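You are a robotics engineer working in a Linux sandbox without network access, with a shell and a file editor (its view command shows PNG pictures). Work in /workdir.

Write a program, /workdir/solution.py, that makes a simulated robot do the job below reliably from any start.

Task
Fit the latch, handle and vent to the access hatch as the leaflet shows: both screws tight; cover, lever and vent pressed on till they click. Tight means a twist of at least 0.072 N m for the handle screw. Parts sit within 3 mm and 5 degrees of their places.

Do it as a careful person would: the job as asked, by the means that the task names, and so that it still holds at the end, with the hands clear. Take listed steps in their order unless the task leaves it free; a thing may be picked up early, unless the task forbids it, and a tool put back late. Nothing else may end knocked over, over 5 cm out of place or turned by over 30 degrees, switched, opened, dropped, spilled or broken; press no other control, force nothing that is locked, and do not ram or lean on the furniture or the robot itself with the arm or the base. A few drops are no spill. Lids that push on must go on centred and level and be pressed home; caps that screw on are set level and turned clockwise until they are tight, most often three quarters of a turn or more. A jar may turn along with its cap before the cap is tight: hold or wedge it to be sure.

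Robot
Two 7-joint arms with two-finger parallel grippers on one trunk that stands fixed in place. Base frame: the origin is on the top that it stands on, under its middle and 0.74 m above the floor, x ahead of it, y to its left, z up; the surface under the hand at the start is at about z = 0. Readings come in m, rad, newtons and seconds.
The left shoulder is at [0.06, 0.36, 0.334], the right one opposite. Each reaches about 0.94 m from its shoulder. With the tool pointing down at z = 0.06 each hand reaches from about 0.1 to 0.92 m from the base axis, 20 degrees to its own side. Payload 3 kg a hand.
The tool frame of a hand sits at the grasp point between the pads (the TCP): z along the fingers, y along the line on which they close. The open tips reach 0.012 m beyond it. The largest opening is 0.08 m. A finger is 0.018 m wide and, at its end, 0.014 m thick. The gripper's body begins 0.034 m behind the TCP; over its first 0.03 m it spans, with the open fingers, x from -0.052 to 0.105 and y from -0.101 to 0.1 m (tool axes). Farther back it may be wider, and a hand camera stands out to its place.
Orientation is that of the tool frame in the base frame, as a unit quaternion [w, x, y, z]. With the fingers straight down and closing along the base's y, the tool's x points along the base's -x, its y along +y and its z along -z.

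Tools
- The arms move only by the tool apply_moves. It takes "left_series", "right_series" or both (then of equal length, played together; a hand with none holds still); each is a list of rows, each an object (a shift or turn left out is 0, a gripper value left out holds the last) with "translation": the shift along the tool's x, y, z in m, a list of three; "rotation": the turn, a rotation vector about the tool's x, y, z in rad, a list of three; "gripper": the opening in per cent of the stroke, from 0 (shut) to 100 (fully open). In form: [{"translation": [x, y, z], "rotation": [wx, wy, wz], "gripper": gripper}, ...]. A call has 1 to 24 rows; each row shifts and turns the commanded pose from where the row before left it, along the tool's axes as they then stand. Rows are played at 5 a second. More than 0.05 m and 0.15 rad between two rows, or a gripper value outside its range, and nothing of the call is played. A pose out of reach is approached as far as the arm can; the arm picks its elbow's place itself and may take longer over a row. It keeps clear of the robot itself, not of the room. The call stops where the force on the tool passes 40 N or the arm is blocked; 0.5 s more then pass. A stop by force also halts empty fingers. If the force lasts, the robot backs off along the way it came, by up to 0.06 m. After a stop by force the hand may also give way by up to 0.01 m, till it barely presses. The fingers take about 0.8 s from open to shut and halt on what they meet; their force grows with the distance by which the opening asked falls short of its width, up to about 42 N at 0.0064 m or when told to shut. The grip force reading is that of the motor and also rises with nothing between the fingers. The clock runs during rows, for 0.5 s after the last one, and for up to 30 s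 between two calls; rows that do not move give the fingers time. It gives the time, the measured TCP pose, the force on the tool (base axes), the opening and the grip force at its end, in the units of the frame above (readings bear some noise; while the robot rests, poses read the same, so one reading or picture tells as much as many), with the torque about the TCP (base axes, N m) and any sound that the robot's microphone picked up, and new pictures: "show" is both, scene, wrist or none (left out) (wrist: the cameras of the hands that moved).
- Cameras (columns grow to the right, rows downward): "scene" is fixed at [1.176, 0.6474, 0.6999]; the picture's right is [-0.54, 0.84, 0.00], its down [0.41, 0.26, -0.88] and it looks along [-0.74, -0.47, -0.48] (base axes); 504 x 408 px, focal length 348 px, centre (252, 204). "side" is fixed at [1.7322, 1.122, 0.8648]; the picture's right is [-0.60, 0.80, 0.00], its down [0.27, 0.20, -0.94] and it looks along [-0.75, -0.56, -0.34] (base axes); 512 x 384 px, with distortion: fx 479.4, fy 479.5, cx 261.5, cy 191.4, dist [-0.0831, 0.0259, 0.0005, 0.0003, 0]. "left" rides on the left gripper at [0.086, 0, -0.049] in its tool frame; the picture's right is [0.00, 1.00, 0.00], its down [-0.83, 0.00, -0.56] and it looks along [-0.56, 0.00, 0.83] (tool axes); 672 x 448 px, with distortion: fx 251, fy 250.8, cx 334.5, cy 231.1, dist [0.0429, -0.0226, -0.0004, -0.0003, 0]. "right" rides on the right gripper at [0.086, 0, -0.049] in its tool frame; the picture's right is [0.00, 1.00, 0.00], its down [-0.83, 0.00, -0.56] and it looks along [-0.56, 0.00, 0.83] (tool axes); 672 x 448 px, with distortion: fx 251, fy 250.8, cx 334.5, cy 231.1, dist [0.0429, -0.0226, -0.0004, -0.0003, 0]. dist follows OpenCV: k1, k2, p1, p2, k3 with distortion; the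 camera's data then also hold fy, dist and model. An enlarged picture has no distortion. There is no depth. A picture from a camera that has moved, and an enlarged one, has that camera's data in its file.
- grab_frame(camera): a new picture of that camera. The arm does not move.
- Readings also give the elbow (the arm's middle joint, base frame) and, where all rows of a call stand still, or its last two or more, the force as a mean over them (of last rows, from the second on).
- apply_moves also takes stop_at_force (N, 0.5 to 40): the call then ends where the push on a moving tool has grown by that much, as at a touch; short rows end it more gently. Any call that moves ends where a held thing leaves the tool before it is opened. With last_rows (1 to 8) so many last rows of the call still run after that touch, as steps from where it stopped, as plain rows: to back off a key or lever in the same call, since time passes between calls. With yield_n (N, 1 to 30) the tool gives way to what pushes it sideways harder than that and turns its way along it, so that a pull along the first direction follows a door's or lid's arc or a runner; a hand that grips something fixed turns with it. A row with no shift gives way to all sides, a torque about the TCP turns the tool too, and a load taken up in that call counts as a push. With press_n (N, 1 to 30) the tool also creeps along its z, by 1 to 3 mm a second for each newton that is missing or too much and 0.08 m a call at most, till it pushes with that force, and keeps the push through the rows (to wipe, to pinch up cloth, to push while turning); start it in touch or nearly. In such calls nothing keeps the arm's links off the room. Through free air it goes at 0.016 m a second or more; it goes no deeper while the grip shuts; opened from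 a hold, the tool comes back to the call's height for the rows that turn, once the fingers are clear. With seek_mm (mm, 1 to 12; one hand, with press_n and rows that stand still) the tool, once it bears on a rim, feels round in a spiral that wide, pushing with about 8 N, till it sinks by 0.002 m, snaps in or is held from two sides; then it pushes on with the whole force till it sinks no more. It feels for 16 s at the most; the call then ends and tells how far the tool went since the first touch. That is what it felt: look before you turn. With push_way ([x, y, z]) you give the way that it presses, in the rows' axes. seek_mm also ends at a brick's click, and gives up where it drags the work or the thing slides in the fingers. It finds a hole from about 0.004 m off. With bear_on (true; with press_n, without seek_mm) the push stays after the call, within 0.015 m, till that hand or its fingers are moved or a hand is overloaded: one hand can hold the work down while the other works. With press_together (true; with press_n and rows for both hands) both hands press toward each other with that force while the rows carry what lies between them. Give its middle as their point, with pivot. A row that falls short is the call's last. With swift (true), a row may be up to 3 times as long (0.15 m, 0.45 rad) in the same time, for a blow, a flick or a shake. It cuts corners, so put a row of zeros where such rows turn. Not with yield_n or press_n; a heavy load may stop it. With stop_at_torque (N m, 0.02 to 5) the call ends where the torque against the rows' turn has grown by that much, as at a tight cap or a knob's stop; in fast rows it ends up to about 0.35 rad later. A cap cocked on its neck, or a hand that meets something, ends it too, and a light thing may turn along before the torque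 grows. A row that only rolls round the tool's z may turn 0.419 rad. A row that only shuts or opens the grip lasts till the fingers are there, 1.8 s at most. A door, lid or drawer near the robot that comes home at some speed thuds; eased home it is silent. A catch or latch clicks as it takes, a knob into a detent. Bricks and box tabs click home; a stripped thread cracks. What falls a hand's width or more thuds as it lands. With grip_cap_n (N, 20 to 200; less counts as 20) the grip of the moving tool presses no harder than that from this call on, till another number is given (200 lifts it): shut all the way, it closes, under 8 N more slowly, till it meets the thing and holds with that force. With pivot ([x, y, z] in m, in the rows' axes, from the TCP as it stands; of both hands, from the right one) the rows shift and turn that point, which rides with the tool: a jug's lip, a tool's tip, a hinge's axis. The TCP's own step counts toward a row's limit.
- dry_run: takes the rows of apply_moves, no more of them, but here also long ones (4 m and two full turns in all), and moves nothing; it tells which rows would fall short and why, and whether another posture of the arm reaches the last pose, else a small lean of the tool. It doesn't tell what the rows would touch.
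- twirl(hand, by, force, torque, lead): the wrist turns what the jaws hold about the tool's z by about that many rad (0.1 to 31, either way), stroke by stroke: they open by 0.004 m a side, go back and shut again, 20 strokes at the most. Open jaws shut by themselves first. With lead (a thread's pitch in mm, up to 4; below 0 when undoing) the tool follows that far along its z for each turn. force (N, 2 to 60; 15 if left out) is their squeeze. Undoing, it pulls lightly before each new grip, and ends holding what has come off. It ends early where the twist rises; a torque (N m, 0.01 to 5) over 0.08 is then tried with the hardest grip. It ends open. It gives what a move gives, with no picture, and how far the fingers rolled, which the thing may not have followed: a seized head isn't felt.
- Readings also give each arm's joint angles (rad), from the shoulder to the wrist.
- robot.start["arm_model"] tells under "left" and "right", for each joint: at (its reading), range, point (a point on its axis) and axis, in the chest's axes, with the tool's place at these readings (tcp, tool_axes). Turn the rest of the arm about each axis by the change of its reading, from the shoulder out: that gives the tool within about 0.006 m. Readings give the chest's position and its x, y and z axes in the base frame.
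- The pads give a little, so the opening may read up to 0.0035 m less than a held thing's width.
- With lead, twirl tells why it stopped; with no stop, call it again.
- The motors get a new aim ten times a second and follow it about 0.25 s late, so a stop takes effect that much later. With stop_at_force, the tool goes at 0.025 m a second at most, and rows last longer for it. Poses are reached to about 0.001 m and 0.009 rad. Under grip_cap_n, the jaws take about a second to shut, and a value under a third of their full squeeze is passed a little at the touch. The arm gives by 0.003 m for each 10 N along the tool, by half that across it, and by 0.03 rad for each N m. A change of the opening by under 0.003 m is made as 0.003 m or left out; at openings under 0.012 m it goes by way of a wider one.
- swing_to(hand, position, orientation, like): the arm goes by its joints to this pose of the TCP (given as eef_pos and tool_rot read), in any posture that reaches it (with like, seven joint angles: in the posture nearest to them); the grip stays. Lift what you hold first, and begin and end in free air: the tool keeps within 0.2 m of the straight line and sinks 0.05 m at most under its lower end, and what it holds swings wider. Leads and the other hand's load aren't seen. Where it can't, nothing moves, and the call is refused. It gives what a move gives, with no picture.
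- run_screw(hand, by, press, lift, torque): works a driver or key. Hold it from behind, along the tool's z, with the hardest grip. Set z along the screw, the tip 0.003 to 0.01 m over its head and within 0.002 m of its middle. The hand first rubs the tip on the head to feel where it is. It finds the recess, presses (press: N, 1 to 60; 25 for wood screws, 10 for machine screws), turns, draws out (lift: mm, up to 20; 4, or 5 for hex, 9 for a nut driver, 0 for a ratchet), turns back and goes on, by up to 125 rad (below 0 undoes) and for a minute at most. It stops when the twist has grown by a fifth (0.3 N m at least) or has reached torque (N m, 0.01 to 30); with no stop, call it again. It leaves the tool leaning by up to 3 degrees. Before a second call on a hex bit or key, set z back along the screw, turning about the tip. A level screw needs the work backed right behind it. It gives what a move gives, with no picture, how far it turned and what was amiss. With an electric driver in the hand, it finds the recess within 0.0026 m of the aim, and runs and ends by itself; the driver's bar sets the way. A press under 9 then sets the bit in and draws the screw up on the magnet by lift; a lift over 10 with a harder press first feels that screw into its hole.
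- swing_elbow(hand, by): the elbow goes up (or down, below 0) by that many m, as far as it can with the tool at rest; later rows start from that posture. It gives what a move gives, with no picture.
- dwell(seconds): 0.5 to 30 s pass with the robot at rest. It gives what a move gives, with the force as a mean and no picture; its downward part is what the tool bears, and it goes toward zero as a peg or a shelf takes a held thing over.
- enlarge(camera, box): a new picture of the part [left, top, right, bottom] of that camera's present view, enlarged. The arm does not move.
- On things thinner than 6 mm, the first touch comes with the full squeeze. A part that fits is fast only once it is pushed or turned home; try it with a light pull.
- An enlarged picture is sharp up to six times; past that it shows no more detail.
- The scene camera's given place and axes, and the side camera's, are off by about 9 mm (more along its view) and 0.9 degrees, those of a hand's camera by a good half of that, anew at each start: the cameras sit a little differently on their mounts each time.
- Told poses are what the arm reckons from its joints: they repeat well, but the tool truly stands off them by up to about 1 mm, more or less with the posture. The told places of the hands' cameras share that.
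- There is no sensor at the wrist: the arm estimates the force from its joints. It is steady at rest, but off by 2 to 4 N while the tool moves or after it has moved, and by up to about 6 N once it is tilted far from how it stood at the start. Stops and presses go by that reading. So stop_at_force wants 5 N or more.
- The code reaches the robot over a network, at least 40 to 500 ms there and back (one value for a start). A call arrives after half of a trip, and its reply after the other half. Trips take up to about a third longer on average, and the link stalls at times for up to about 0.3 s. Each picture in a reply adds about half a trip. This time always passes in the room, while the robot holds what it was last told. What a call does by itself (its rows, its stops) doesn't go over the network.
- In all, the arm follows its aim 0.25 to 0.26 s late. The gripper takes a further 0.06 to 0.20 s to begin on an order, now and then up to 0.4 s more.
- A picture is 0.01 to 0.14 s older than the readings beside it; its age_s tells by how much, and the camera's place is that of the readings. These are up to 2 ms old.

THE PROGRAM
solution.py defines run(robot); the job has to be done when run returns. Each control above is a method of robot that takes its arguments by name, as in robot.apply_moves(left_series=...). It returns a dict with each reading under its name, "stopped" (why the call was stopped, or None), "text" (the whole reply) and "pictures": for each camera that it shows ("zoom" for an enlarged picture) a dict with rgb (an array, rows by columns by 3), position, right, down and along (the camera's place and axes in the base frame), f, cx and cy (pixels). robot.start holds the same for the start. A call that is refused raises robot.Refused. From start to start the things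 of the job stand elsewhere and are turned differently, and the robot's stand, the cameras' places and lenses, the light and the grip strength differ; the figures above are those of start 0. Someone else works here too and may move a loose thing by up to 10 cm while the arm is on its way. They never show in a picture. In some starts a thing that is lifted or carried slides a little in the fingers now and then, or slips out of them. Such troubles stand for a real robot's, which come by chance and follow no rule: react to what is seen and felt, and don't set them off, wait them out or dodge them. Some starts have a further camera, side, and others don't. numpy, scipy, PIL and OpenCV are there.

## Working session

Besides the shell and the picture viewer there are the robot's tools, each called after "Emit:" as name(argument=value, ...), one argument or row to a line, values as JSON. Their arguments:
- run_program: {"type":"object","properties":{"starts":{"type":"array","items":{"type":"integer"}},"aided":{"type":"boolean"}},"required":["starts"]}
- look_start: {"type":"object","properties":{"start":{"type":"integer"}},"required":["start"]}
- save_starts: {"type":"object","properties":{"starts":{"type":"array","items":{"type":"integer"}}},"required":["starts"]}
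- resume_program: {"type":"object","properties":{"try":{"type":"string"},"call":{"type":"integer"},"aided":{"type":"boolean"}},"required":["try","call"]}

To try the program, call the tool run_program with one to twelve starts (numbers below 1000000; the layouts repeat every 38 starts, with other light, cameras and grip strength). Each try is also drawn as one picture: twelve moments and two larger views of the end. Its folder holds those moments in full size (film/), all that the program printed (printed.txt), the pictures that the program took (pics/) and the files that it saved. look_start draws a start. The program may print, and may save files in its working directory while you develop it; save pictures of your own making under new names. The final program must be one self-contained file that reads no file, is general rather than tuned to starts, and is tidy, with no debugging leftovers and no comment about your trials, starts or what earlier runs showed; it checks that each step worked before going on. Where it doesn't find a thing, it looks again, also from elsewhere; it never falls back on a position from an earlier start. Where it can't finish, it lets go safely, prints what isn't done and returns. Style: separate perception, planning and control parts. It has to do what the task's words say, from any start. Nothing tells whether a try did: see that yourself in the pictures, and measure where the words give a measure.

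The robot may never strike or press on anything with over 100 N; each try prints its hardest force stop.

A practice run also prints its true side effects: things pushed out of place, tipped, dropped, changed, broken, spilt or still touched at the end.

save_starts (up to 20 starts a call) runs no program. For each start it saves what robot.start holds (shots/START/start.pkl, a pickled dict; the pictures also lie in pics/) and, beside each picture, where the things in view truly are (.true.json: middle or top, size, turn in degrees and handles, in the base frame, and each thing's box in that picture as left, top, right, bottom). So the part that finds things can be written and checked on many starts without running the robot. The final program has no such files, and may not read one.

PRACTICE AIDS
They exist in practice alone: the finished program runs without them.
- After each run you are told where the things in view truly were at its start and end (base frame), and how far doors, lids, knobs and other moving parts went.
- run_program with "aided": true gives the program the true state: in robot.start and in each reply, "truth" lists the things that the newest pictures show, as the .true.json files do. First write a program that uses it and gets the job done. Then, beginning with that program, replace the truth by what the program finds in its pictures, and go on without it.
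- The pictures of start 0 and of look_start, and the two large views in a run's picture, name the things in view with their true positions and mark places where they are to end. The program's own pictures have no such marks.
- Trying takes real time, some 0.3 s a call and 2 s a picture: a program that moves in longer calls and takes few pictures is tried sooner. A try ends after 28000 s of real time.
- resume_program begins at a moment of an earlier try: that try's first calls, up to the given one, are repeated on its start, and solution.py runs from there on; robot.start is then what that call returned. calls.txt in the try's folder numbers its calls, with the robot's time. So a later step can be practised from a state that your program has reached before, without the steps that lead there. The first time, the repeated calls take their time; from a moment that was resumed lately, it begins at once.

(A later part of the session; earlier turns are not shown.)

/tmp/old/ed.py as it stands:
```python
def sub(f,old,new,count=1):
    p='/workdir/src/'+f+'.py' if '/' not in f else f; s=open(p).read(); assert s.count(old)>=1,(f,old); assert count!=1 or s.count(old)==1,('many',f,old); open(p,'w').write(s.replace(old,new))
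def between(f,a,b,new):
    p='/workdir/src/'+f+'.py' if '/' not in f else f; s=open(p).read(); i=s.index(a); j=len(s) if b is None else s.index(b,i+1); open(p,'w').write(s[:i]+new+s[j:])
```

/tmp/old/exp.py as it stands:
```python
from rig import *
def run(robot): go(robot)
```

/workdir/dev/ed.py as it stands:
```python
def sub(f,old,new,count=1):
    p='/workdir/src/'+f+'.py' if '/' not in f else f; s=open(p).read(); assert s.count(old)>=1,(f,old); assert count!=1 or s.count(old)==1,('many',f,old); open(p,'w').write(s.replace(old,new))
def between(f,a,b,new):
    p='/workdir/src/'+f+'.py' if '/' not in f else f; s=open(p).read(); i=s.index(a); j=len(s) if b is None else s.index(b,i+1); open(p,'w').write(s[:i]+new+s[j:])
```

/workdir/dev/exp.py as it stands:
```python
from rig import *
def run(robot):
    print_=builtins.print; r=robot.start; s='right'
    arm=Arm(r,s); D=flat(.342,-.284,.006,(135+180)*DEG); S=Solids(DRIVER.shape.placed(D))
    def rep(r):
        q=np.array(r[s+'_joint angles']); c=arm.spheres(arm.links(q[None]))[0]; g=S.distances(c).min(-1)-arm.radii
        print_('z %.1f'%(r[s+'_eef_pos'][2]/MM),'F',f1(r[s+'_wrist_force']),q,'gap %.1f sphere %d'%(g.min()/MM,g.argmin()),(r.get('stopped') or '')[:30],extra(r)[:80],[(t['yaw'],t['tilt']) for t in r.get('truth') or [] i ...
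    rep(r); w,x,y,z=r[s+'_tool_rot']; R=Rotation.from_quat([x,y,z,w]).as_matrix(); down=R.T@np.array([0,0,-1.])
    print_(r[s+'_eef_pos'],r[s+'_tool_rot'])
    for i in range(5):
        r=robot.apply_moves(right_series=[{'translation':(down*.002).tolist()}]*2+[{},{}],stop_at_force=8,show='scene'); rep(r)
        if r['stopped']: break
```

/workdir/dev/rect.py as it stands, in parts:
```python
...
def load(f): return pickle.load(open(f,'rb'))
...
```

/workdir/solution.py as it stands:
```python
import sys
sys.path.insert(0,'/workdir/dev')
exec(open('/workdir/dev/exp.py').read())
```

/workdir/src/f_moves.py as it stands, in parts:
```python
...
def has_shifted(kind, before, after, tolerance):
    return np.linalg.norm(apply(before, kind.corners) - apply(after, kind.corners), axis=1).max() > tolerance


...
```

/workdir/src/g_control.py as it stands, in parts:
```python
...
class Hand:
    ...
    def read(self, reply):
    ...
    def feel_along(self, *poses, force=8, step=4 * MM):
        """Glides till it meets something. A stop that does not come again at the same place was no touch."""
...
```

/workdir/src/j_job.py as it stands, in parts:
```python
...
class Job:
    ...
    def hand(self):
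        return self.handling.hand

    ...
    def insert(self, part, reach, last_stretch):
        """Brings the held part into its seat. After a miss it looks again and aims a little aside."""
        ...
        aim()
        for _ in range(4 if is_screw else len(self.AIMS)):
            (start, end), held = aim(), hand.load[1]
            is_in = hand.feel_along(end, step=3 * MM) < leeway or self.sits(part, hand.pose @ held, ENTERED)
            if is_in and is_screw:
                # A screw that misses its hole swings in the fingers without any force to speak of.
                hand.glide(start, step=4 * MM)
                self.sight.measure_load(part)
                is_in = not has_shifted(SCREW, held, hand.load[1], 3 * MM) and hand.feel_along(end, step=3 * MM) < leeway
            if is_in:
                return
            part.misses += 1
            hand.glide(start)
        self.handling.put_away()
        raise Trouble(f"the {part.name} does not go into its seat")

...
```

```bash
cd /workdir && cat src/i_handling.py
```

```text
# ======================================================================================
# Control: taking, putting down and making room
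# ======================================================================================

class Handling:
    """Moves things about with one hand."""

    FIRM, GENTLE = 200, 25

    def __init__(self, hand):
        self.hand, self.sight, self.world = hand, Sight(hand), hand.world
        self.held = None

    def take(self, thing, reach):
        """Takes a thing and measures how it is held. Till it is gripped, the reach counts as one to avoid."""
        hand, kind, planned = self.hand, thing.kind, thing.pose
        if not hand.open_wide(reach.out[-1]):
            hand.set_opening(reach.opening)
        self.world.mishaps.append(reach.tool)
        hand.go(*reach.out[::-1], reach.tool, *reach.over, without=[thing])
        if not self.sight.glance(thing, GLANCE_SPREAD):
            raise Trouble(f"the {thing.name} is not where it was")
        correction = thing.pose @ inverse(planned)
        way_in = [correction @ pose for pose in (*reach.out[::-1], reach.tool)]
        hand.set_opening(reach.opening)
        if hand.feel_along(*way_in[1:]) > 2 * MM:
            hand.glide(*way_in[-2::-1])
            raise Trouble(f"the fingers met something on their way to the {thing.name}")
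        hand.grip(self.GENTLE if kind in (COVER, VENT) else self.FIRM)
        if hand.opening < max(0.5 * grasps_of(kind).widths[reach.grasp] - 3 * MM, 1 * MM):
            hand.set_opening(reach.opening)
            hand.glide(*way_in[-2::-1])
            raise Trouble(f"the fingers missed the {thing.name}")
        self.world.mishaps.pop()
        unturned = inverse(hand.pose) @ thing.pose
        unturned[1, 3] -= apply(unturned, place_of(inverse(reach.held)))[1]
        thing.taken_from, thing.pose = thing.pose, None
        thing.sightings = thing.vain_searches = 0
        self.held, hand.load = thing, (kind, reach.held)
        tool = way_in[-1]
        if kind is LEVER and is_on_spindle(self.world, thing.taken_from):
            # Askew, the lever would take the spindle along.
            tool = flat(*place_of(thing.taken_from), yaw_of(thing.taken_from)) @ inverse(reach.held)
            hand.glide(tool, step=4 * MM)
        hand.glide(*(moved(tool, place_of(pose) - place_of(reach.tool)) for pose in reach.over))
        self.sight.measure_load(thing, holds_after_nudge(hand, unturned) if reach.is_nudged else ())

    def let_go(self, reach=None):
        """Opens the fingers and leaves as the reach does, or else straight up."""
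        hand, thing, tool = self.hand, self.held, self.hand.aim
        thing.pose = hand.pose @ hand.load[1]
        self.held = hand.load = None
        hand.set_opening(reach.opening if reach else hand.opening + 6 * MM)
        hand.glide(*(tool @ inverse(reach.tool) @ np.array(reach.out) if reach else [moved(tool, EZ * 0.06)]))

    def put_down(self, places, anyhow=False):
        """Leaves the held part at the best of the places, or wherever it first touches there. Tells if it did."""
        hand, part = self.hand, self.held
        for _ in range(3):
            reaches = plan_putting(hand, part, places)
            if not reaches:
                break
            reach, held = reaches[0], hand.load[1]
            hand.go(*reach.over[::-1], reach.tool, *reach.out, without=[part])
            if not anyhow:
                self.sight.measure_load(part)
                if has_shifted(part.kind, held, hand.load[1], 2.5 * MM):
                    continue
            hand.glide(reach.over[0])
            if hand.feel_along(reach.tool) < 4 * MM or anyhow:
                self.let_go(reach)
                return True
            hand.glide(*reach.over)
            places = [place for place in places if np.linalg.norm(place[1][:2, 3] - (reach.tool @ held)[:2, 3]) > 0.03]
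        return False

    def empty_hand(self):
        """Gets rid of the held part, even if it is not known just how it sits in the fingers."""
        hand, part = self.hand, self.held
        places = [(0, pose) for pose in stopovers(self.world, part)]
        places += [(1 + rank, pose) for rank, pose in parking_places(self.world, part, [])]
        with contextlib.suppress(Trouble):
            if (self.put_down(places, True)
                    or self.put_down([(cost, as_held(hand, pose)) for cost, pose in places], True)):
                return
        if not self.note_drop():
            hand.feel_along(frame((*hand.aim[:2, 3], 0), hand.aim[:3, :3]))
            self.let_go()

    def put_away(self):
        """Lifts the hand into free air, without any part in it."""
        self.note_drop()
        self.hand.get_clear()
        if self.held in self.world.parts:
            self.empty_hand()
            self.hand.get_clear()

    def rest(self):
        """Takes the arm out of the other one's way, with the elbow up. It keeps the driver if it holds it."""
        self.put_away()
        space = self.hand.space()
        pose = space.lifted(plan_rest(self.hand))
        postures, costs = space.postures(pose)
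        self.hand.go_to_any((0, [pose], postures[i]) for i in np.argsort(costs + np.abs(postures[:, 2]))[::8])

    def note_drop(self):
        """Tells whether the held thing has left the fingers, and if so, notes where to look for it."""
        hand, thing = self.hand, self.held
        if thing is None or hand.load is not None:
            return False
        self.held, thing.last_place = None, place_of(hand.pose)
        likely = [thing.taken_from] + ([self.world.hatch.pose @ thing.seat.home] if thing.seat else [])
        near = [pose for pose in likely if np.linalg.norm((place_of(pose) - thing.last_place)[:2]) < 0.03]
        thing.pose = near[0] if near else None
        return True

    def park(self, part, keep_out):
        """Moves a loose part out of the way, if it can be reached, and tells whether it could."""
        self.sight.locate(part)
        places = list(parking_places(self.world, part, keep_out))
        reach = plan_fetch(self.hand, part, lambda: places)
        if reach:
            self.take(part, reach)
            if not self.put_down(places):
                self.empty_hand()
        return bool(reach)

    def drag_hatch(self, goal):
        """Slides the hatch over the bench by one of its walls, in as many strokes as that takes."""
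        hand, world, lift = self.hand, self.world, EZ * 45 * MM
        for stroke in range(5):
            distance, angle = difference(world.hatch.pose, goal)
            if distance + 0.12 * angle < (8 + 3 * stroke) * MM:
                return
            planned = world.hatch.pose
            drag = plan_drag(hand, hatch_path(planned, goal))
            if not drag and stroke:
                return
            if not drag:
                raise Trouble("the hatch could not be slid to where it is needed")
            tools, opening, posture = drag
            hand.set_opening(opening)
            hand.go(moved(tools[0], lift), posture=posture)
            around = level_points(frame((*tools[0][:2, 3], 0)), (-0.065, 0.065), (-0.065, 0.065), HATCH_TOP)
            self.sight.refit_hatch([hand.zoom(around)], place_of(tools[0]))
            grasp = inverse(planned) @ tools[0]
            if hand.feel_along(world.hatch.pose @ grasp) < 2 * MM:
                hand.grip(self.FIRM)
                hand.glide(*tools[1:], step=5 * MM, force=None)
                world.move_hatch(flat(*(hand.pose @ inverse(grasp))[:2, 3], 0, yaw_of(hand.pose @ inverse(grasp))))
                hand.set_opening(opening)
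            hand.glide(moved(hand.pose, lift))
            self.sight.locate_hatch()

    def move_hatch(self, wishes=()):
        for path, in_the_way, keep_out in itertools.islice(plan_hatch_move(self.hand, wishes), 4):
            if all(self.park(part, keep_out) for part in in_the_way):
                return self.drag_hatch(path[-1])
        raise Cramped("there is no room to move the hatch")

    def make_way(self, part, at_seat):
        """Moves what keeps the hand from a part, or from its seat."""
        hand, world = self.hand, self.world
        others = [other for other in world.loose() if other is not part]
        if at_seat:
            accesses, movable = [seat_accesses(hand, part, others)[0][1]], others
        elif part in world.riders():
            accesses, movable = sources(hand, part, others), others
        else:
            accesses, movable = sources(hand, part, [world.hatch, *world.riders(), *others]), [world.hatch, *others]
        rooms = [swept_by(reach, part.kind) for reach in some_reaches(accesses)]
        options = [(room, blockers_of(room, movable)) for room in rooms]
        for room, blockers in sorted(options, key=lambda option: len(option[1]) + 2 * (world.hatch in option[1]))[:4]:
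            if blockers == [world.hatch]:
                return self.move_hatch([room for room, blockers in options if blockers == [world.hatch]])
            if blockers and all(self.park(other, room) for other in blockers if other is not world.hatch):
                return
        raise Cramped(f"the hand can't get at the {part.name}" + "'s seat" * at_seat)

    def fetch(self, part):
        """Gets the part into the hand in a way that lets it go to its seat, and gives the reach there."""
        hand, world = self.hand, self.world
        for _ in range(9):
            if self.held is None:
                if not leaves_seats_free(world, world.hatch.pose[None]).all():
                    self.move_hatch()
                self.sight.locate(part)
            seat = Choice(seat_accesses(hand, part))
            stops = functools.cache(functools.partial(rank_stopovers, hand, part, seat))
            if self.held is None:
                is_open = bool(best_transfer(seat))
                reach = is_open and plan_fetch(hand, part, stops, seat)
                if not reach:
                    self.make_way(part, at_seat=not is_open)
                    continue
                self.take(part, reach)
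            delivery = plan_delivery(hand, part)
            if delivery:
                return delivery
            if not self.put_down(stops()):
                self.empty_hand()
        raise Cramped(f"the {part.name} could not be got into the right grip")
```

```bash
cd /workdir && cat src/g_control.py && grep -n "leaning_like" -A12 src/c_search.py src/h_sight.py src/f_*.py src/e_*.py src/b_*.py | head -80
```

```text
# ======================================================================================
# Control: one arm with its gripper and camera
# ======================================================================================

class Hand:
    FULL_OPENING = 0.08
    TOLD_MOUNT = frame((0.086, 0, -0.049), axes_from((-0.5623, 0, 0.8269), (-0.8269, 0, -0.5623)))

    def __init__(self, robot, side, world):
        self.robot, self.side, self.world = robot, side, world
        self.arm = Arm(robot.start, side)
        self.load = None
        self.read(robot.start)
        self.aim = self.pose
        self.mount, self.camera_shifts = np.eye(4), []
        self.lens = self.picture_of(robot.start["pictures"][side])

    def read(self, reply):
        w, x, y, z = reply[f"{self.side}_tool_rot"]
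        self.pose = frame(reply[f"{self.side}_eef_pos"], Rotation.from_quat([x, y, z, w]).as_matrix())
        self.joints = np.array(reply[f"{self.side}_joint angles"])
        self.opening = reply[f"{self.side}_finger_gap"]
        self.force = np.array(reply[f"{self.side}_wrist_force"])
        self.world.sounds += reply.get("heard") or ""
        centres = self.arm.spheres(self.arm.links(self.joints[None]))[0]
        # Near the other arm's foot, the robot would swing its elbow away by itself.
        radii = self.arm.radii + np.where(self.arm.sphere_links <= 1, 0.055, 0.02)
        self.world.arms[self.side] = ([(True, frame(c), np.full(3, r)) for c, r in zip(centres, radii)]
                                      + [(False, self.pose @ shift(0.025, 0, -0.08), np.array([0.11, 0.13, 0.12]))])
        return reply

    def space(self, opening=None, without=()):
        return Space(self.world, self.arm, self.opening if opening is None else opening, self.load, without)

    def go(self, pose, *onward, posture=None, without=()):
        """Swings through free air to the pose, in a posture from which it can glide through the onward ones."""
        ranked = self.space(without=without).ranked_postures(self.joints, pose, *onward)
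        goals = [posture] if posture is not None else [joints for joints, _ in itertools.islice(ranked, 3)]
        for _ in range(3):
            route = next(filter(None, (self.space().route(self.joints, goal) for goal in goals)), None)
            if route is None or all(map(self.swing, route[:-1])) and self.swing(route[-1], pose):
                break
        if not self.is_at(pose):
            raise Unreachable("there is no free way for the arm")

    def is_at(self, pose):
        return max(difference(self.aim, pose)) < 1e-4

    def go_to_any(self, options):
        """Goes to the start of the first of the options (cost, poses, posture) that it can get to."""
        for _, poses, posture in options:
            with contextlib.suppress(Unreachable):
                self.go(poses[0], posture=posture)
                return poses
        raise Unreachable("the arm can't reach the place")

    def swing(self, joints, pose=None):
        """Goes by the joints and tells whether the arm kept to them.

        A swing that is refused is made in halves, or along a straight line once it is short.
        """
        pose = self.arm.forward(joints) if pose is None else pose
        x, y, z, w = Rotation.from_matrix(pose[:3, :3]).as_quat()
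        try:
            self.settle(pose, self.read(self.robot.swing_to(hand=self.side, position=pose[:3, 3].tolist(),
                                                            orientation=[w, x, y, z], like=joints.tolist())))
        except self.robot.Refused:
            if np.abs(joints - self.joints).max() > 0.45:
                return self.swing((self.joints + joints) / 2) and self.swing(joints, pose)
            self.glide(self.arm.forward((self.joints + joints) / 2), pose, step=15 * MM, force=None)
        if not self.is_at(pose):
            raise Unreachable("the arm did not get to where it was sent")
        return np.abs(joints - self.joints).max() < 0.4

    def settle(self, wanted, reply):
        """Keeps track of the pose that the motors aim at, and of whether the load is still there."""
        distance, angle = difference(self.pose, wanted)
        give = 8 * MM + 0.4 * MM * np.linalg.norm(self.force)
        self.aim = self.pose if reply["stopped"] or distance > give or angle > 0.1 else wanted
        is_slack = self.opening < 1 * MM or reply[f"{self.side}_grasp_force"] < 2
        if self.load is not None and (is_slack or "left the" in (reply["stopped"] or "")):
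            name, self.load = self.load[0].name, None
            raise Trouble(f"the {name} slipped out of the fingers")

    def play(self, rows, **options):
        return self.read(self.robot.apply_moves(**{f"{self.side}_series": rows}, **options))

    def glide(self, *poses, step=8 * MM, force=30):
        """Moves along straight lines through the poses, by at most a step per row. Tells how far short it ended.

        With a force to stop at, the tool goes so slowly that it can't strike anything hard.
        """
        path, options = [self.aim], {"stop_at_force": force} if force else {}
        for pose in poses:
            distance, angle = difference(path[-1], pose)
            count = max(1, math.ceil(max(distance / step, angle / min(8 * step, 0.14))))
            path += [blend(path[-1], pose, (i + 1) / count) for i in range(count)]
        for first in range(0, len(path) - 1, 24):
            part = path[first:first + 25]
            steps = [inverse(a) @ b for a, b in zip(part, part[1:])]
            reply = self.play([{"translation": s[:3, 3].tolist(), "rotation": vector_of(s[:3, :3]).tolist()}
                               for s in steps], **options)
            self.settle(part[-1], reply)
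            if self.aim is not part[-1]:
                break
        return difference(self.pose, poses[-1])[0]

    def feel_along(self, *poses, force=8, step=4 * MM):
        """Glides till it meets something. A stop that does not come again at the same place was no touch."""
        poses, before = list(poses), np.inf
        while True:
            short = self.glide(poses[0], step=step, force=force)
            if short < 1.5 * MM and len(poses) > 1:
                poses, before = poses[1:], np.inf
            elif short < 1.5 * MM or before - short < 2 * MM:
                return difference(self.pose, poses[-1])[0]
            else:
                before = short
                self.glide(blend(self.pose, poses[0], -3 * MM / short))

    def get_clear(self):
        """Lifts the hand into free air."""
        lifted = self.space().lifted(self.aim)
        if lifted is not None and difference(lifted, self.aim)[0] > 1 * MM:
            self.glide(lifted)

    def set_opening(self, opening):
        if abs(opening - self.opening) > 1.5 * MM:
            self.play([{"gripper": float(np.clip(100 * opening / self.FULL_OPENING, 0, 100))}])

    def open_wide(self, *places):
        """Takes the empty fingers out of the camera's view, if there is room for that here and at the places."""
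        is_free = self.load is None and self.space(self.FULL_OPENING).gaps([self.pose, *places]).min() > Space.FREE
        if is_free:
            self.set_opening(self.FULL_OPENING)
        return is_free

    def grip(self, force):
        """Shuts the fingers. A stop by force halts them, so they are then told again."""
        for _ in range(3):
            if not self.play([{"gripper": 0}], grip_cap_n=force)["stopped"]:
                return
            self.aim = self.pose

    def zoom(self, points, margin=0.0, is_of_load=False):
        """An enlarged picture of the part of the view that holds the points."""
        pixels, depth = self.lens.project(np.array(points), self.pose @ self.TOLD_MOUNT @ self.mount)
        low, high = np.clip([pixels.min(0), pixels.max(0)], 0, self.lens.size)
        half = (high - low) / 2 + margin * self.lens.focal / depth.min()
        half = self.lens.size / 2 * np.clip((2 * half / self.lens.size).max(), 1 / 6, 1)
        middle = np.clip((low + high) / 2, half, self.lens.size - half)
        reply = self.robot.enlarge(camera=self.side, box=[*(middle - half).tolist(), *(middle + half).tolist()])
        picture = self.picture_of(reply["pictures"]["zoom"])
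        self.pose = picture.told @ inverse(self.TOLD_MOUNT)
        picture.in_the_way = hand_shape(self.opening).placed(self.pose)[:9]
        if self.load is not None and not is_of_load:
            picture.in_the_way += self.load[0].shape.placed(self.pose @ self.load[1])
        return picture

    def wide_picture(self):
        return self.picture_of(self.robot.grab_frame(camera=self.side)["pictures"][self.side])

    def picture_of(self, data):
        """The camera's told places stand off the tool's readings by a steady shift, which is taken out."""
        self.camera_shifts.append(data["position"] - place_of(self.pose @ self.TOLD_MOUNT))
        return Picture({**data, "position": data["position"] - np.median(self.camera_shifts, 0)}, self.mount)
src/h_sight.py:194:            fits.append(self.match(part, pictures, leaning_like(pose), LEANING_SPREAD, 4 * MM, 2) if is_standing
src/h_sight.py-195-                        else self.match(part, pictures, [pose], 0.6 * PROPPED_SPREAD, 4 * MM, 8))
src/h_sight.py-196-            fits[-1].merit -= 0.08 * bool(rests)
src/h_sight.py-197-        part.pose = None
src/h_sight.py-198-        for fit in fits if kind is SCREW else ():
src/h_sight.py-199-            # Half hidden, a screw would fit the edge of almost anything.
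src/h_sight.py-200-            fit.merit *= min(1.0, 0.2 + fit.share)
src/h_sight.py-201-        return max(fits, key=lambda fit: fit.merit)
src/h_sight.py-202-
src/h_sight.py-203-    def search(self, part, pictures, patch):
src/h_sight.py-204-        """Looks closely at the likeliest places that pictures of a patch show, and gives the fits there."""
src/h_sight.py-205-        def promise(fit):
src/h_sight.py-206-            middle = apply(fit.pose, part.kind.middle)
--
src/f_moves.py:80:def leaning_like(pose):
src/f_moves.py-81-    """The poses in which a spindle that stood upright may lean in a wide hole."""
src/f_moves.py-82-    foot = frame(place_of(pose) - 26 * MM * EZ)
src/f_moves.py-83-    return [foot @ turn(bearing(around * DEG, 90 * DEG), 12 * DEG) @ turn(EZ, yaw * DEG) @ inverse(foot) @ pose
src/f_moves.py-84-            for around in range(0, 360, 20) for yaw in (0, 30, 60)]
src/f_moves.py-85-
src/f_moves.py-86-
src/f_moves.py-87-def has_room(world, part, pose):
src/f_moves.py-88-    """Whether the part can be at that pose without being inside another thing."""
src/f_moves.py-89-    return Solids(world.solids([part])).gaps(Solids(part.kind.shape.solids), [pose]).min() > -3 * MM
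src/f_moves.py-90-
src/f_moves.py-91-
src/f_moves.py-92-def has_shifted(kind, before, after, tolerance):
```

```bash
cd /workdir && python3 - <<'EOF'
import sys
sys.path.insert(0,'dev')
from ed import *
sub('j_job','''                is_in = not has_shifted(SCREW, held, hand.load[1], 3 * MM) and hand.feel_along(end, step=3 * MM) < leeway
''','''                has_swung = has_shifted(SCREW, held, hand.load[1], 3 * MM)
                is_in = not has_swung and hand.feel_along(end, step=3 * MM) < leeway
''')
sub('f_moves','90 * DEG), 12 * DEG) @ turn','90 * DEG), 15 * DEG) @ turn')
EOF
cat src/*.py > solution.py && python3 -c "import ast;ast.parse(open('solution.py').read())" && python3 -c "import solution" && awk 'length>120' solution.py; cp solution.py /tmp/solution_v4.py; ls -dt runs/* | head -16 | xargs -I{} stat -c '%y %n' {}; for d in runs/051_start42{4,5,6,7,8}; do echo $d $(stat -c '%y' $d/pics/* | sort | head -1) $(stat -c '%y' $d/calls.txt); done
```

```text
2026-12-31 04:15:38.461585370 +0000 runs/056_start424
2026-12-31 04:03:05.949553630 +0000 runs/055_start429
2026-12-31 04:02:24.249551871 +0000 runs/054_start429
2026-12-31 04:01:36.133549842 +0000 runs/053_start429
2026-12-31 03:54:24.697531644 +0000 runs/052_start433
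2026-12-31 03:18:47.129441485 +0000 runs/051_start433
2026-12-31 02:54:30.557380050 +0000 runs/051_start431
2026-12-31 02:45:21.305356883 +0000 runs/051_start425
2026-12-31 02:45:19.097356790 +0000 runs/051_start428
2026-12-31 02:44:35.817354964 +0000 runs/051_start434
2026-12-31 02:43:20.645351794 +0000 runs/051_start435
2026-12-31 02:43:12.721351460 +0000 runs/051_start424
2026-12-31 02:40:36.381344865 +0000 runs/051_start432
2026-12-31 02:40:03.441343476 +0000 runs/051_start427
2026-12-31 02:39:32.505342171 +0000 runs/051_start430
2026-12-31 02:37:48.201337772 +0000 runs/051_start429
runs/051_start424 1970-01-01 00:00:00.000000000 +0000 1970-01-01 00:00:00.000000000 +0000
runs/051_start425 1970-01-01 00:00:00.000000000 +0000 1970-01-01 00:00:00.000000000 +0000
runs/051_start426 1970-01-01 00:00:00.000000000 +0000 1970-01-01 00:00:00.000000000 +0000
runs/051_start427 1970-01-01 00:00:00.000000000 +0000 1970-01-01 00:00:00.000000000 +0000
runs/051_start428 1970-01-01 00:00:00.000000000 +0000 1970-01-01 00:00:00.000000000 +0000
```

Emit:
run_program(
  starts=[436,437,438],
)

```text
start 436: the program ran to its end; ended at 850 s after 508 calls; force stops 1, the hardest at 40 N; side effects: none; picture: runs/057_start436/film.png
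truly, at the start (base frame, m): access hatch middle [0.528, 0.16, 0.029], turned -180.0 degrees; tubular latch middle [0.43, 0.345, 0.009], turned -169.0 degrees; square spindle middle [0.261, 0.262, 0.04], turned 180.0 degrees; spring cassette middle [0.651, 0.351, 0.005], turned -166.0 degrees; inner rose plate middle [0.7, 0.26, 0.005], turned 170.0 degrees; handle screw middle [0.631, 0.301, 0.003], turned 75.0 degrees; handle screw middle [0.282, 0.21, 0.003], turned -170.0 degrees; rose cover middle [0.784, 0.171, 0.008], turned 52.0 degrees; lever handle middle [0.323, 0.321, 0.019], turned -81.0 degrees; round vent middle [0.697, 0.157, 0.011], turned -177.0 degrees; access hatch leaflet middle [0.528, -0.064, 0.203], turned 180.0 degrees; heating manifold leaflet middle [0.522, -0.281, 0.203], turned 0.0 degrees; electric cross screwdriver middle [0.293, 0.141, 0.159], turned 180.0 degrees; way bar (green end pushed in: it drives in; red: o middle [0.293, 0.146, 0.108], slid to 0.005 (shut -0.005, open 0.005); electric cross screwdriver shaft middle [0.293, 0.14, 0.055], turned to -0.0 degrees (shut 0.0, open 360.0); trim sleeve middle [0.93, 0.12, 0.021], turned -180.0 degrees
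truly, at the end (base frame, m): access hatch middle [0.528, 0.16, 0.029], turned 180.0 degrees; tubular latch middle [0.467, 0.23, 0.031], turned 180.0 degrees; square spindle middle [0.467, 0.204, 0.054], turned 179.0 degrees; spring cassette middle [0.467, 0.204, 0.045], turned 123.0 degrees; inner rose plate middle [0.465, 0.203, 0.056], turned 180.0 degrees; rose cover middle [0.466, 0.203, 0.062], turned 0.0 degrees; lever handle middle [0.465, 0.152, 0.091], turned 179.0 degrees; round vent middle [0.59, 0.143, 0.053], turned 166.0 degrees; access hatch leaflet middle [0.528, -0.064, 0.203], turned 180.0 degrees; electric cross screwdriver middle [0.296, 0.141, 0.159], turned -180.0 degrees; way bar (green end pushed in: it drives in; red: o middle [0.295, 0.146, 0.108], slid to 0.005 (shut -0.005, open 0.005); trim sleeve middle [0.93, 0.12, 0.021], turned -180.0 degrees; flow knob middle [0.93, 0.21, 0.013], turned 180.0 degrees; knob insert middle [0.93, 0.29, 0.008], turned -180.0 degrees; diverter cartridge middle [1.005, 0.101, 0.034], turned -180.0 degrees; heating manifold leaflet middle [0.522, -0.281, 0.203], turned 0.0 degrees
truly, parts that move: way bar (green end pushed in: it drives in; red: o slides from -5 (shut) to 5 (open) mm: 5 at the start, 5 to 5 on the way, 5 at the end; electric cross screwdriver shaft turns from 0 (shut) to 360 (open) degrees: -0 at the start, -4656.1 to -0 on the way, -4656.1 at the end
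Done.

start 437: the program ran to its end; ended at 837 s after 501 calls; force stops 0; side effects: none; picture: runs/057_start437/film.png
truly, at the start (base frame, m): access hatch middle [0.521, 0.105, 0.029], turned -178.0 degrees; tubular latch middle [0.522, 0.255, 0.009], turned -95.0 degrees; square spindle middle [0.261, 0.212, 0.04], turned 180.0 degrees; spring cassette middle [0.785, 0.196, 0.005], turned -30.0 degrees; inner rose plate middle [0.775, 0.275, 0.005], turned 133.0 degrees; handle screw middle [0.474, 0.323, 0.003], turned 131.0 degrees; handle screw middle [0.439, 0.261, 0.003], turned -54.0 degrees; rose cover middle [0.675, 0.268, 0.008], turned 149.0 degrees; lever handle middle [0.234, 0.155, 0.01], turned -179.0 degrees; round vent middle [0.731, 0.107, 0.011], turned -54.0 degrees; access hatch leaflet middle [0.528, -0.114, 0.203], turned 180.0 degrees; heating manifold leaflet middle [0.522, -0.331, 0.203], turned 0.0 degrees; electric cross screwdriver middle [0.293, 0.091, 0.159], turned 180.0 degrees; trim sleeve middle [0.93, 0.07, 0.021], turned 180.0 degrees; way bar (green end pushed in: it drives in; red: o middle [0.293, 0.096, 0.108], slid to 0.005 (shut -0.005, open 0.005); electric cross screwdriver shaft middle [0.293, 0.09, 0.055], turned to -0.0 degrees (shut 0.0, open 360.0)
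truly, at the end (base frame, m): access hatch middle [0.521, 0.105, 0.029], turned -178.0 degrees; tubular latch middle [0.458, 0.172, 0.031], turned -178.0 degrees; square spindle middle [0.459, 0.146, 0.054], turned -180.0 degrees; spring cassette middle [0.459, 0.146, 0.045], turned -74.0 degrees; inner rose plate middle [0.458, 0.146, 0.056], turned -179.0 degrees; rose cover middle [0.458, 0.146, 0.062], turned 91.0 degrees; lever handle middle [0.459, 0.095, 0.091], turned -179.0 degrees; round vent middle [0.584, 0.089, 0.053], turned -53.0 degrees; access hatch leaflet middle [0.528, -0.114, 0.203], turned 180.0 degrees; electric cross screwdriver middle [0.294, 0.092, 0.159], turned -180.0 degrees; trim sleeve middle [0.93, 0.07, 0.021], turned 180.0 degrees; flow knob middle [0.93, 0.16, 0.013], turned 180.0 degrees; knob insert middle [0.93, 0.24, 0.008], turned 180.0 degrees; heating manifold leaflet middle [0.522, -0.331, 0.203], turned 0.0 degrees; diverter cartridge middle [1.005, 0.051, 0.034], turned 180.0 degrees; retaining nut middle [1.005, 0.125, 0.007], turned 180.0 degrees
truly, parts that move: way bar (green end pushed in: it drives in; red: o slides from -5 (shut) to 5 (open) mm: 5 at the start, 5 to 5 on the way, 5 at the end; electric cross screwdriver shaft turns from 0 (shut) to 360 (open) degrees: -0 at the start, -4611.5 to -0 on the way, -4611.5 at the end
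Trouble while trying to fit the cassette: the fingers missed the cassette.
Done.

start 438: the program ran to its end; ended at 1029 s after 560 calls; force stops 0; side effects: none; picture: runs/057_start438/film.png
truly, at the start (base frame, m): access hatch middle [0.522, 0.101, 0.029], turned 101.0 degrees; tubular latch middle [0.604, 0.315, 0.009], turned -15.0 degrees; square spindle middle [0.261, 0.262, 0.04], turned 180.0 degrees; spring cassette middle [0.806, 0.122, 0.005], turned 29.0 degrees; inner rose plate middle [0.699, 0.087, 0.005], turned 74.0 degrees; handle screw middle [0.446, 0.332, 0.003], turned 86.0 degrees; handle screw middle [0.53, 0.288, 0.003], turned 107.0 degrees; rose cover middle [0.73, 0.293, 0.008], turned 89.0 degrees; lever handle middle [0.241, 0.347, 0.01], turned 25.0 degrees; round vent middle [0.702, 0.188, 0.011], turned 72.0 degrees; access hatch leaflet middle [0.525, -0.068, 0.203], turned -179.0 degrees; electric cross screwdriver middle [0.293, 0.141, 0.159], turned 180.0 degrees; heating manifold leaflet middle [0.522, -0.281, 0.203], turned 0.0 degrees
truly, at the end (base frame, m): access hatch middle [0.521, 0.186, 0.029], turned 102.0 degrees; tubular latch middle [0.577, 0.262, 0.031], turned 103.0 degrees; square spindle middle [0.551, 0.257, 0.054], turned -171.0 degrees; spring cassette middle [0.55, 0.257, 0.045], turned 43.0 degrees; inner rose plate middle [0.55, 0.255, 0.056], turned 102.0 degrees; rose cover middle [0.55, 0.256, 0.062], turned 102.0 degrees; lever handle middle [0.5, 0.245, 0.091], turned 102.0 degrees; round vent middle [0.517, 0.122, 0.053], turned 100.0 degrees; access hatch leaflet middle [0.525, -0.068, 0.203], turned -179.0 degrees; electric cross screwdriver middle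 [0.296, 0.141, 0.159], turned -180.0 degrees; heating manifold leaflet middle [0.522, -0.281, 0.203], turned 0.0 degrees; trim sleeve middle [0.93, 0.12, 0.021], turned -180.0 degrees; flow knob middle [0.93, 0.21, 0.013], turned 180.0 degrees
truly, parts that move: way bar (green end pushed in: it drives in; red: o slides from -5 (shut) to 5 (open) mm: 5 at the start, 5 to 5 on the way, 5 at the end; electric cross screwdriver shaft turns from 0 (shut) to 360 (open) degrees: -0 at the start, -4616.9 to -0 on the way, -4616.9 at the end
Trouble while trying to fit the latch: the screw slipped out of the fingers.
Trouble while trying to fit the lever: the fingers met something on their way to the lever.
Done.
```

```bash
cd /workdir && cat > /tmp/in57.txt <<'EOF'
436:528 160 180|467 230 31 180|467 204 54 179|467 204 45|465 203 56 180|466 203 62 0|465 152 91 179|590 143 53
437:521 105 -178|458 172 31 -178|459 146 54 -180|459 146 45|458 146 56 -179|458 146 62 91|459 95 91 -179|584 89 53
438:521 186 102|577 262 31 103|551 257 54 -171|550 257 45|550 255 56 102|550 256 62 102|500 245 91 102|517 122 53
EOF
cat dev/t92.py; python3 dev/t92.py < /tmp/in57.txt
```

```text
import numpy as np,sys
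# start: hatch x y yaw | latch x y z yaw | spindle x y z yaw| cassette x y z | plate x y z yaw | cover x y z yaw | lever x y z yaw | vent x y z
def check(txt):
  for line in txt.strip().splitlines():
    s,rest=line.split(':'); P=[list(map(float,p.split())) for p in rest.split('|')]; hx,hy,a=P[0]; c,n=np.cos(np.radians(a)),np.sin(np.radians(a)); out=[]
    for name,p,per in zip('lat spi cas pla cov lev ven'.split(),P[1:],(180,90,0,180,90,360,0)):
        dx,dy=p[0]-hx,p[1]-hy; out.append('%s %.0f %.0f %.0f'%(name,c*dx+n*dy,-n*dx+c*dy,p[2])+(' %+.0f°'%((p[3]-a+per/2)%per-per/2) if per else ''))
    print(s,' | '.join(out))
if __name__=='__main__': check(sys.stdin.read())
436 lat 61 -70 31 +0° | spi 61 -44 54 -1° | cas 61 -44 45 | pla 63 -43 56 +0° | cov 62 -43 62 +0° | lev 63 8 91 -1° | ven -62 17 53
437 lat 61 -69 31 +0° | spi 61 -43 54 -2° | cas 61 -43 45 | pla 62 -43 56 -1° | cov 62 -43 62 -1° | lev 62 8 91 -1° | ven -62 18 53
438 lat 63 -71 31 +1° | spi 63 -44 54 -3° | cas 63 -43 45 | pla 61 -43 56 +0° | cov 62 -43 62 +0° | lev 62 8 91 +0° | ven -62 17 53
```

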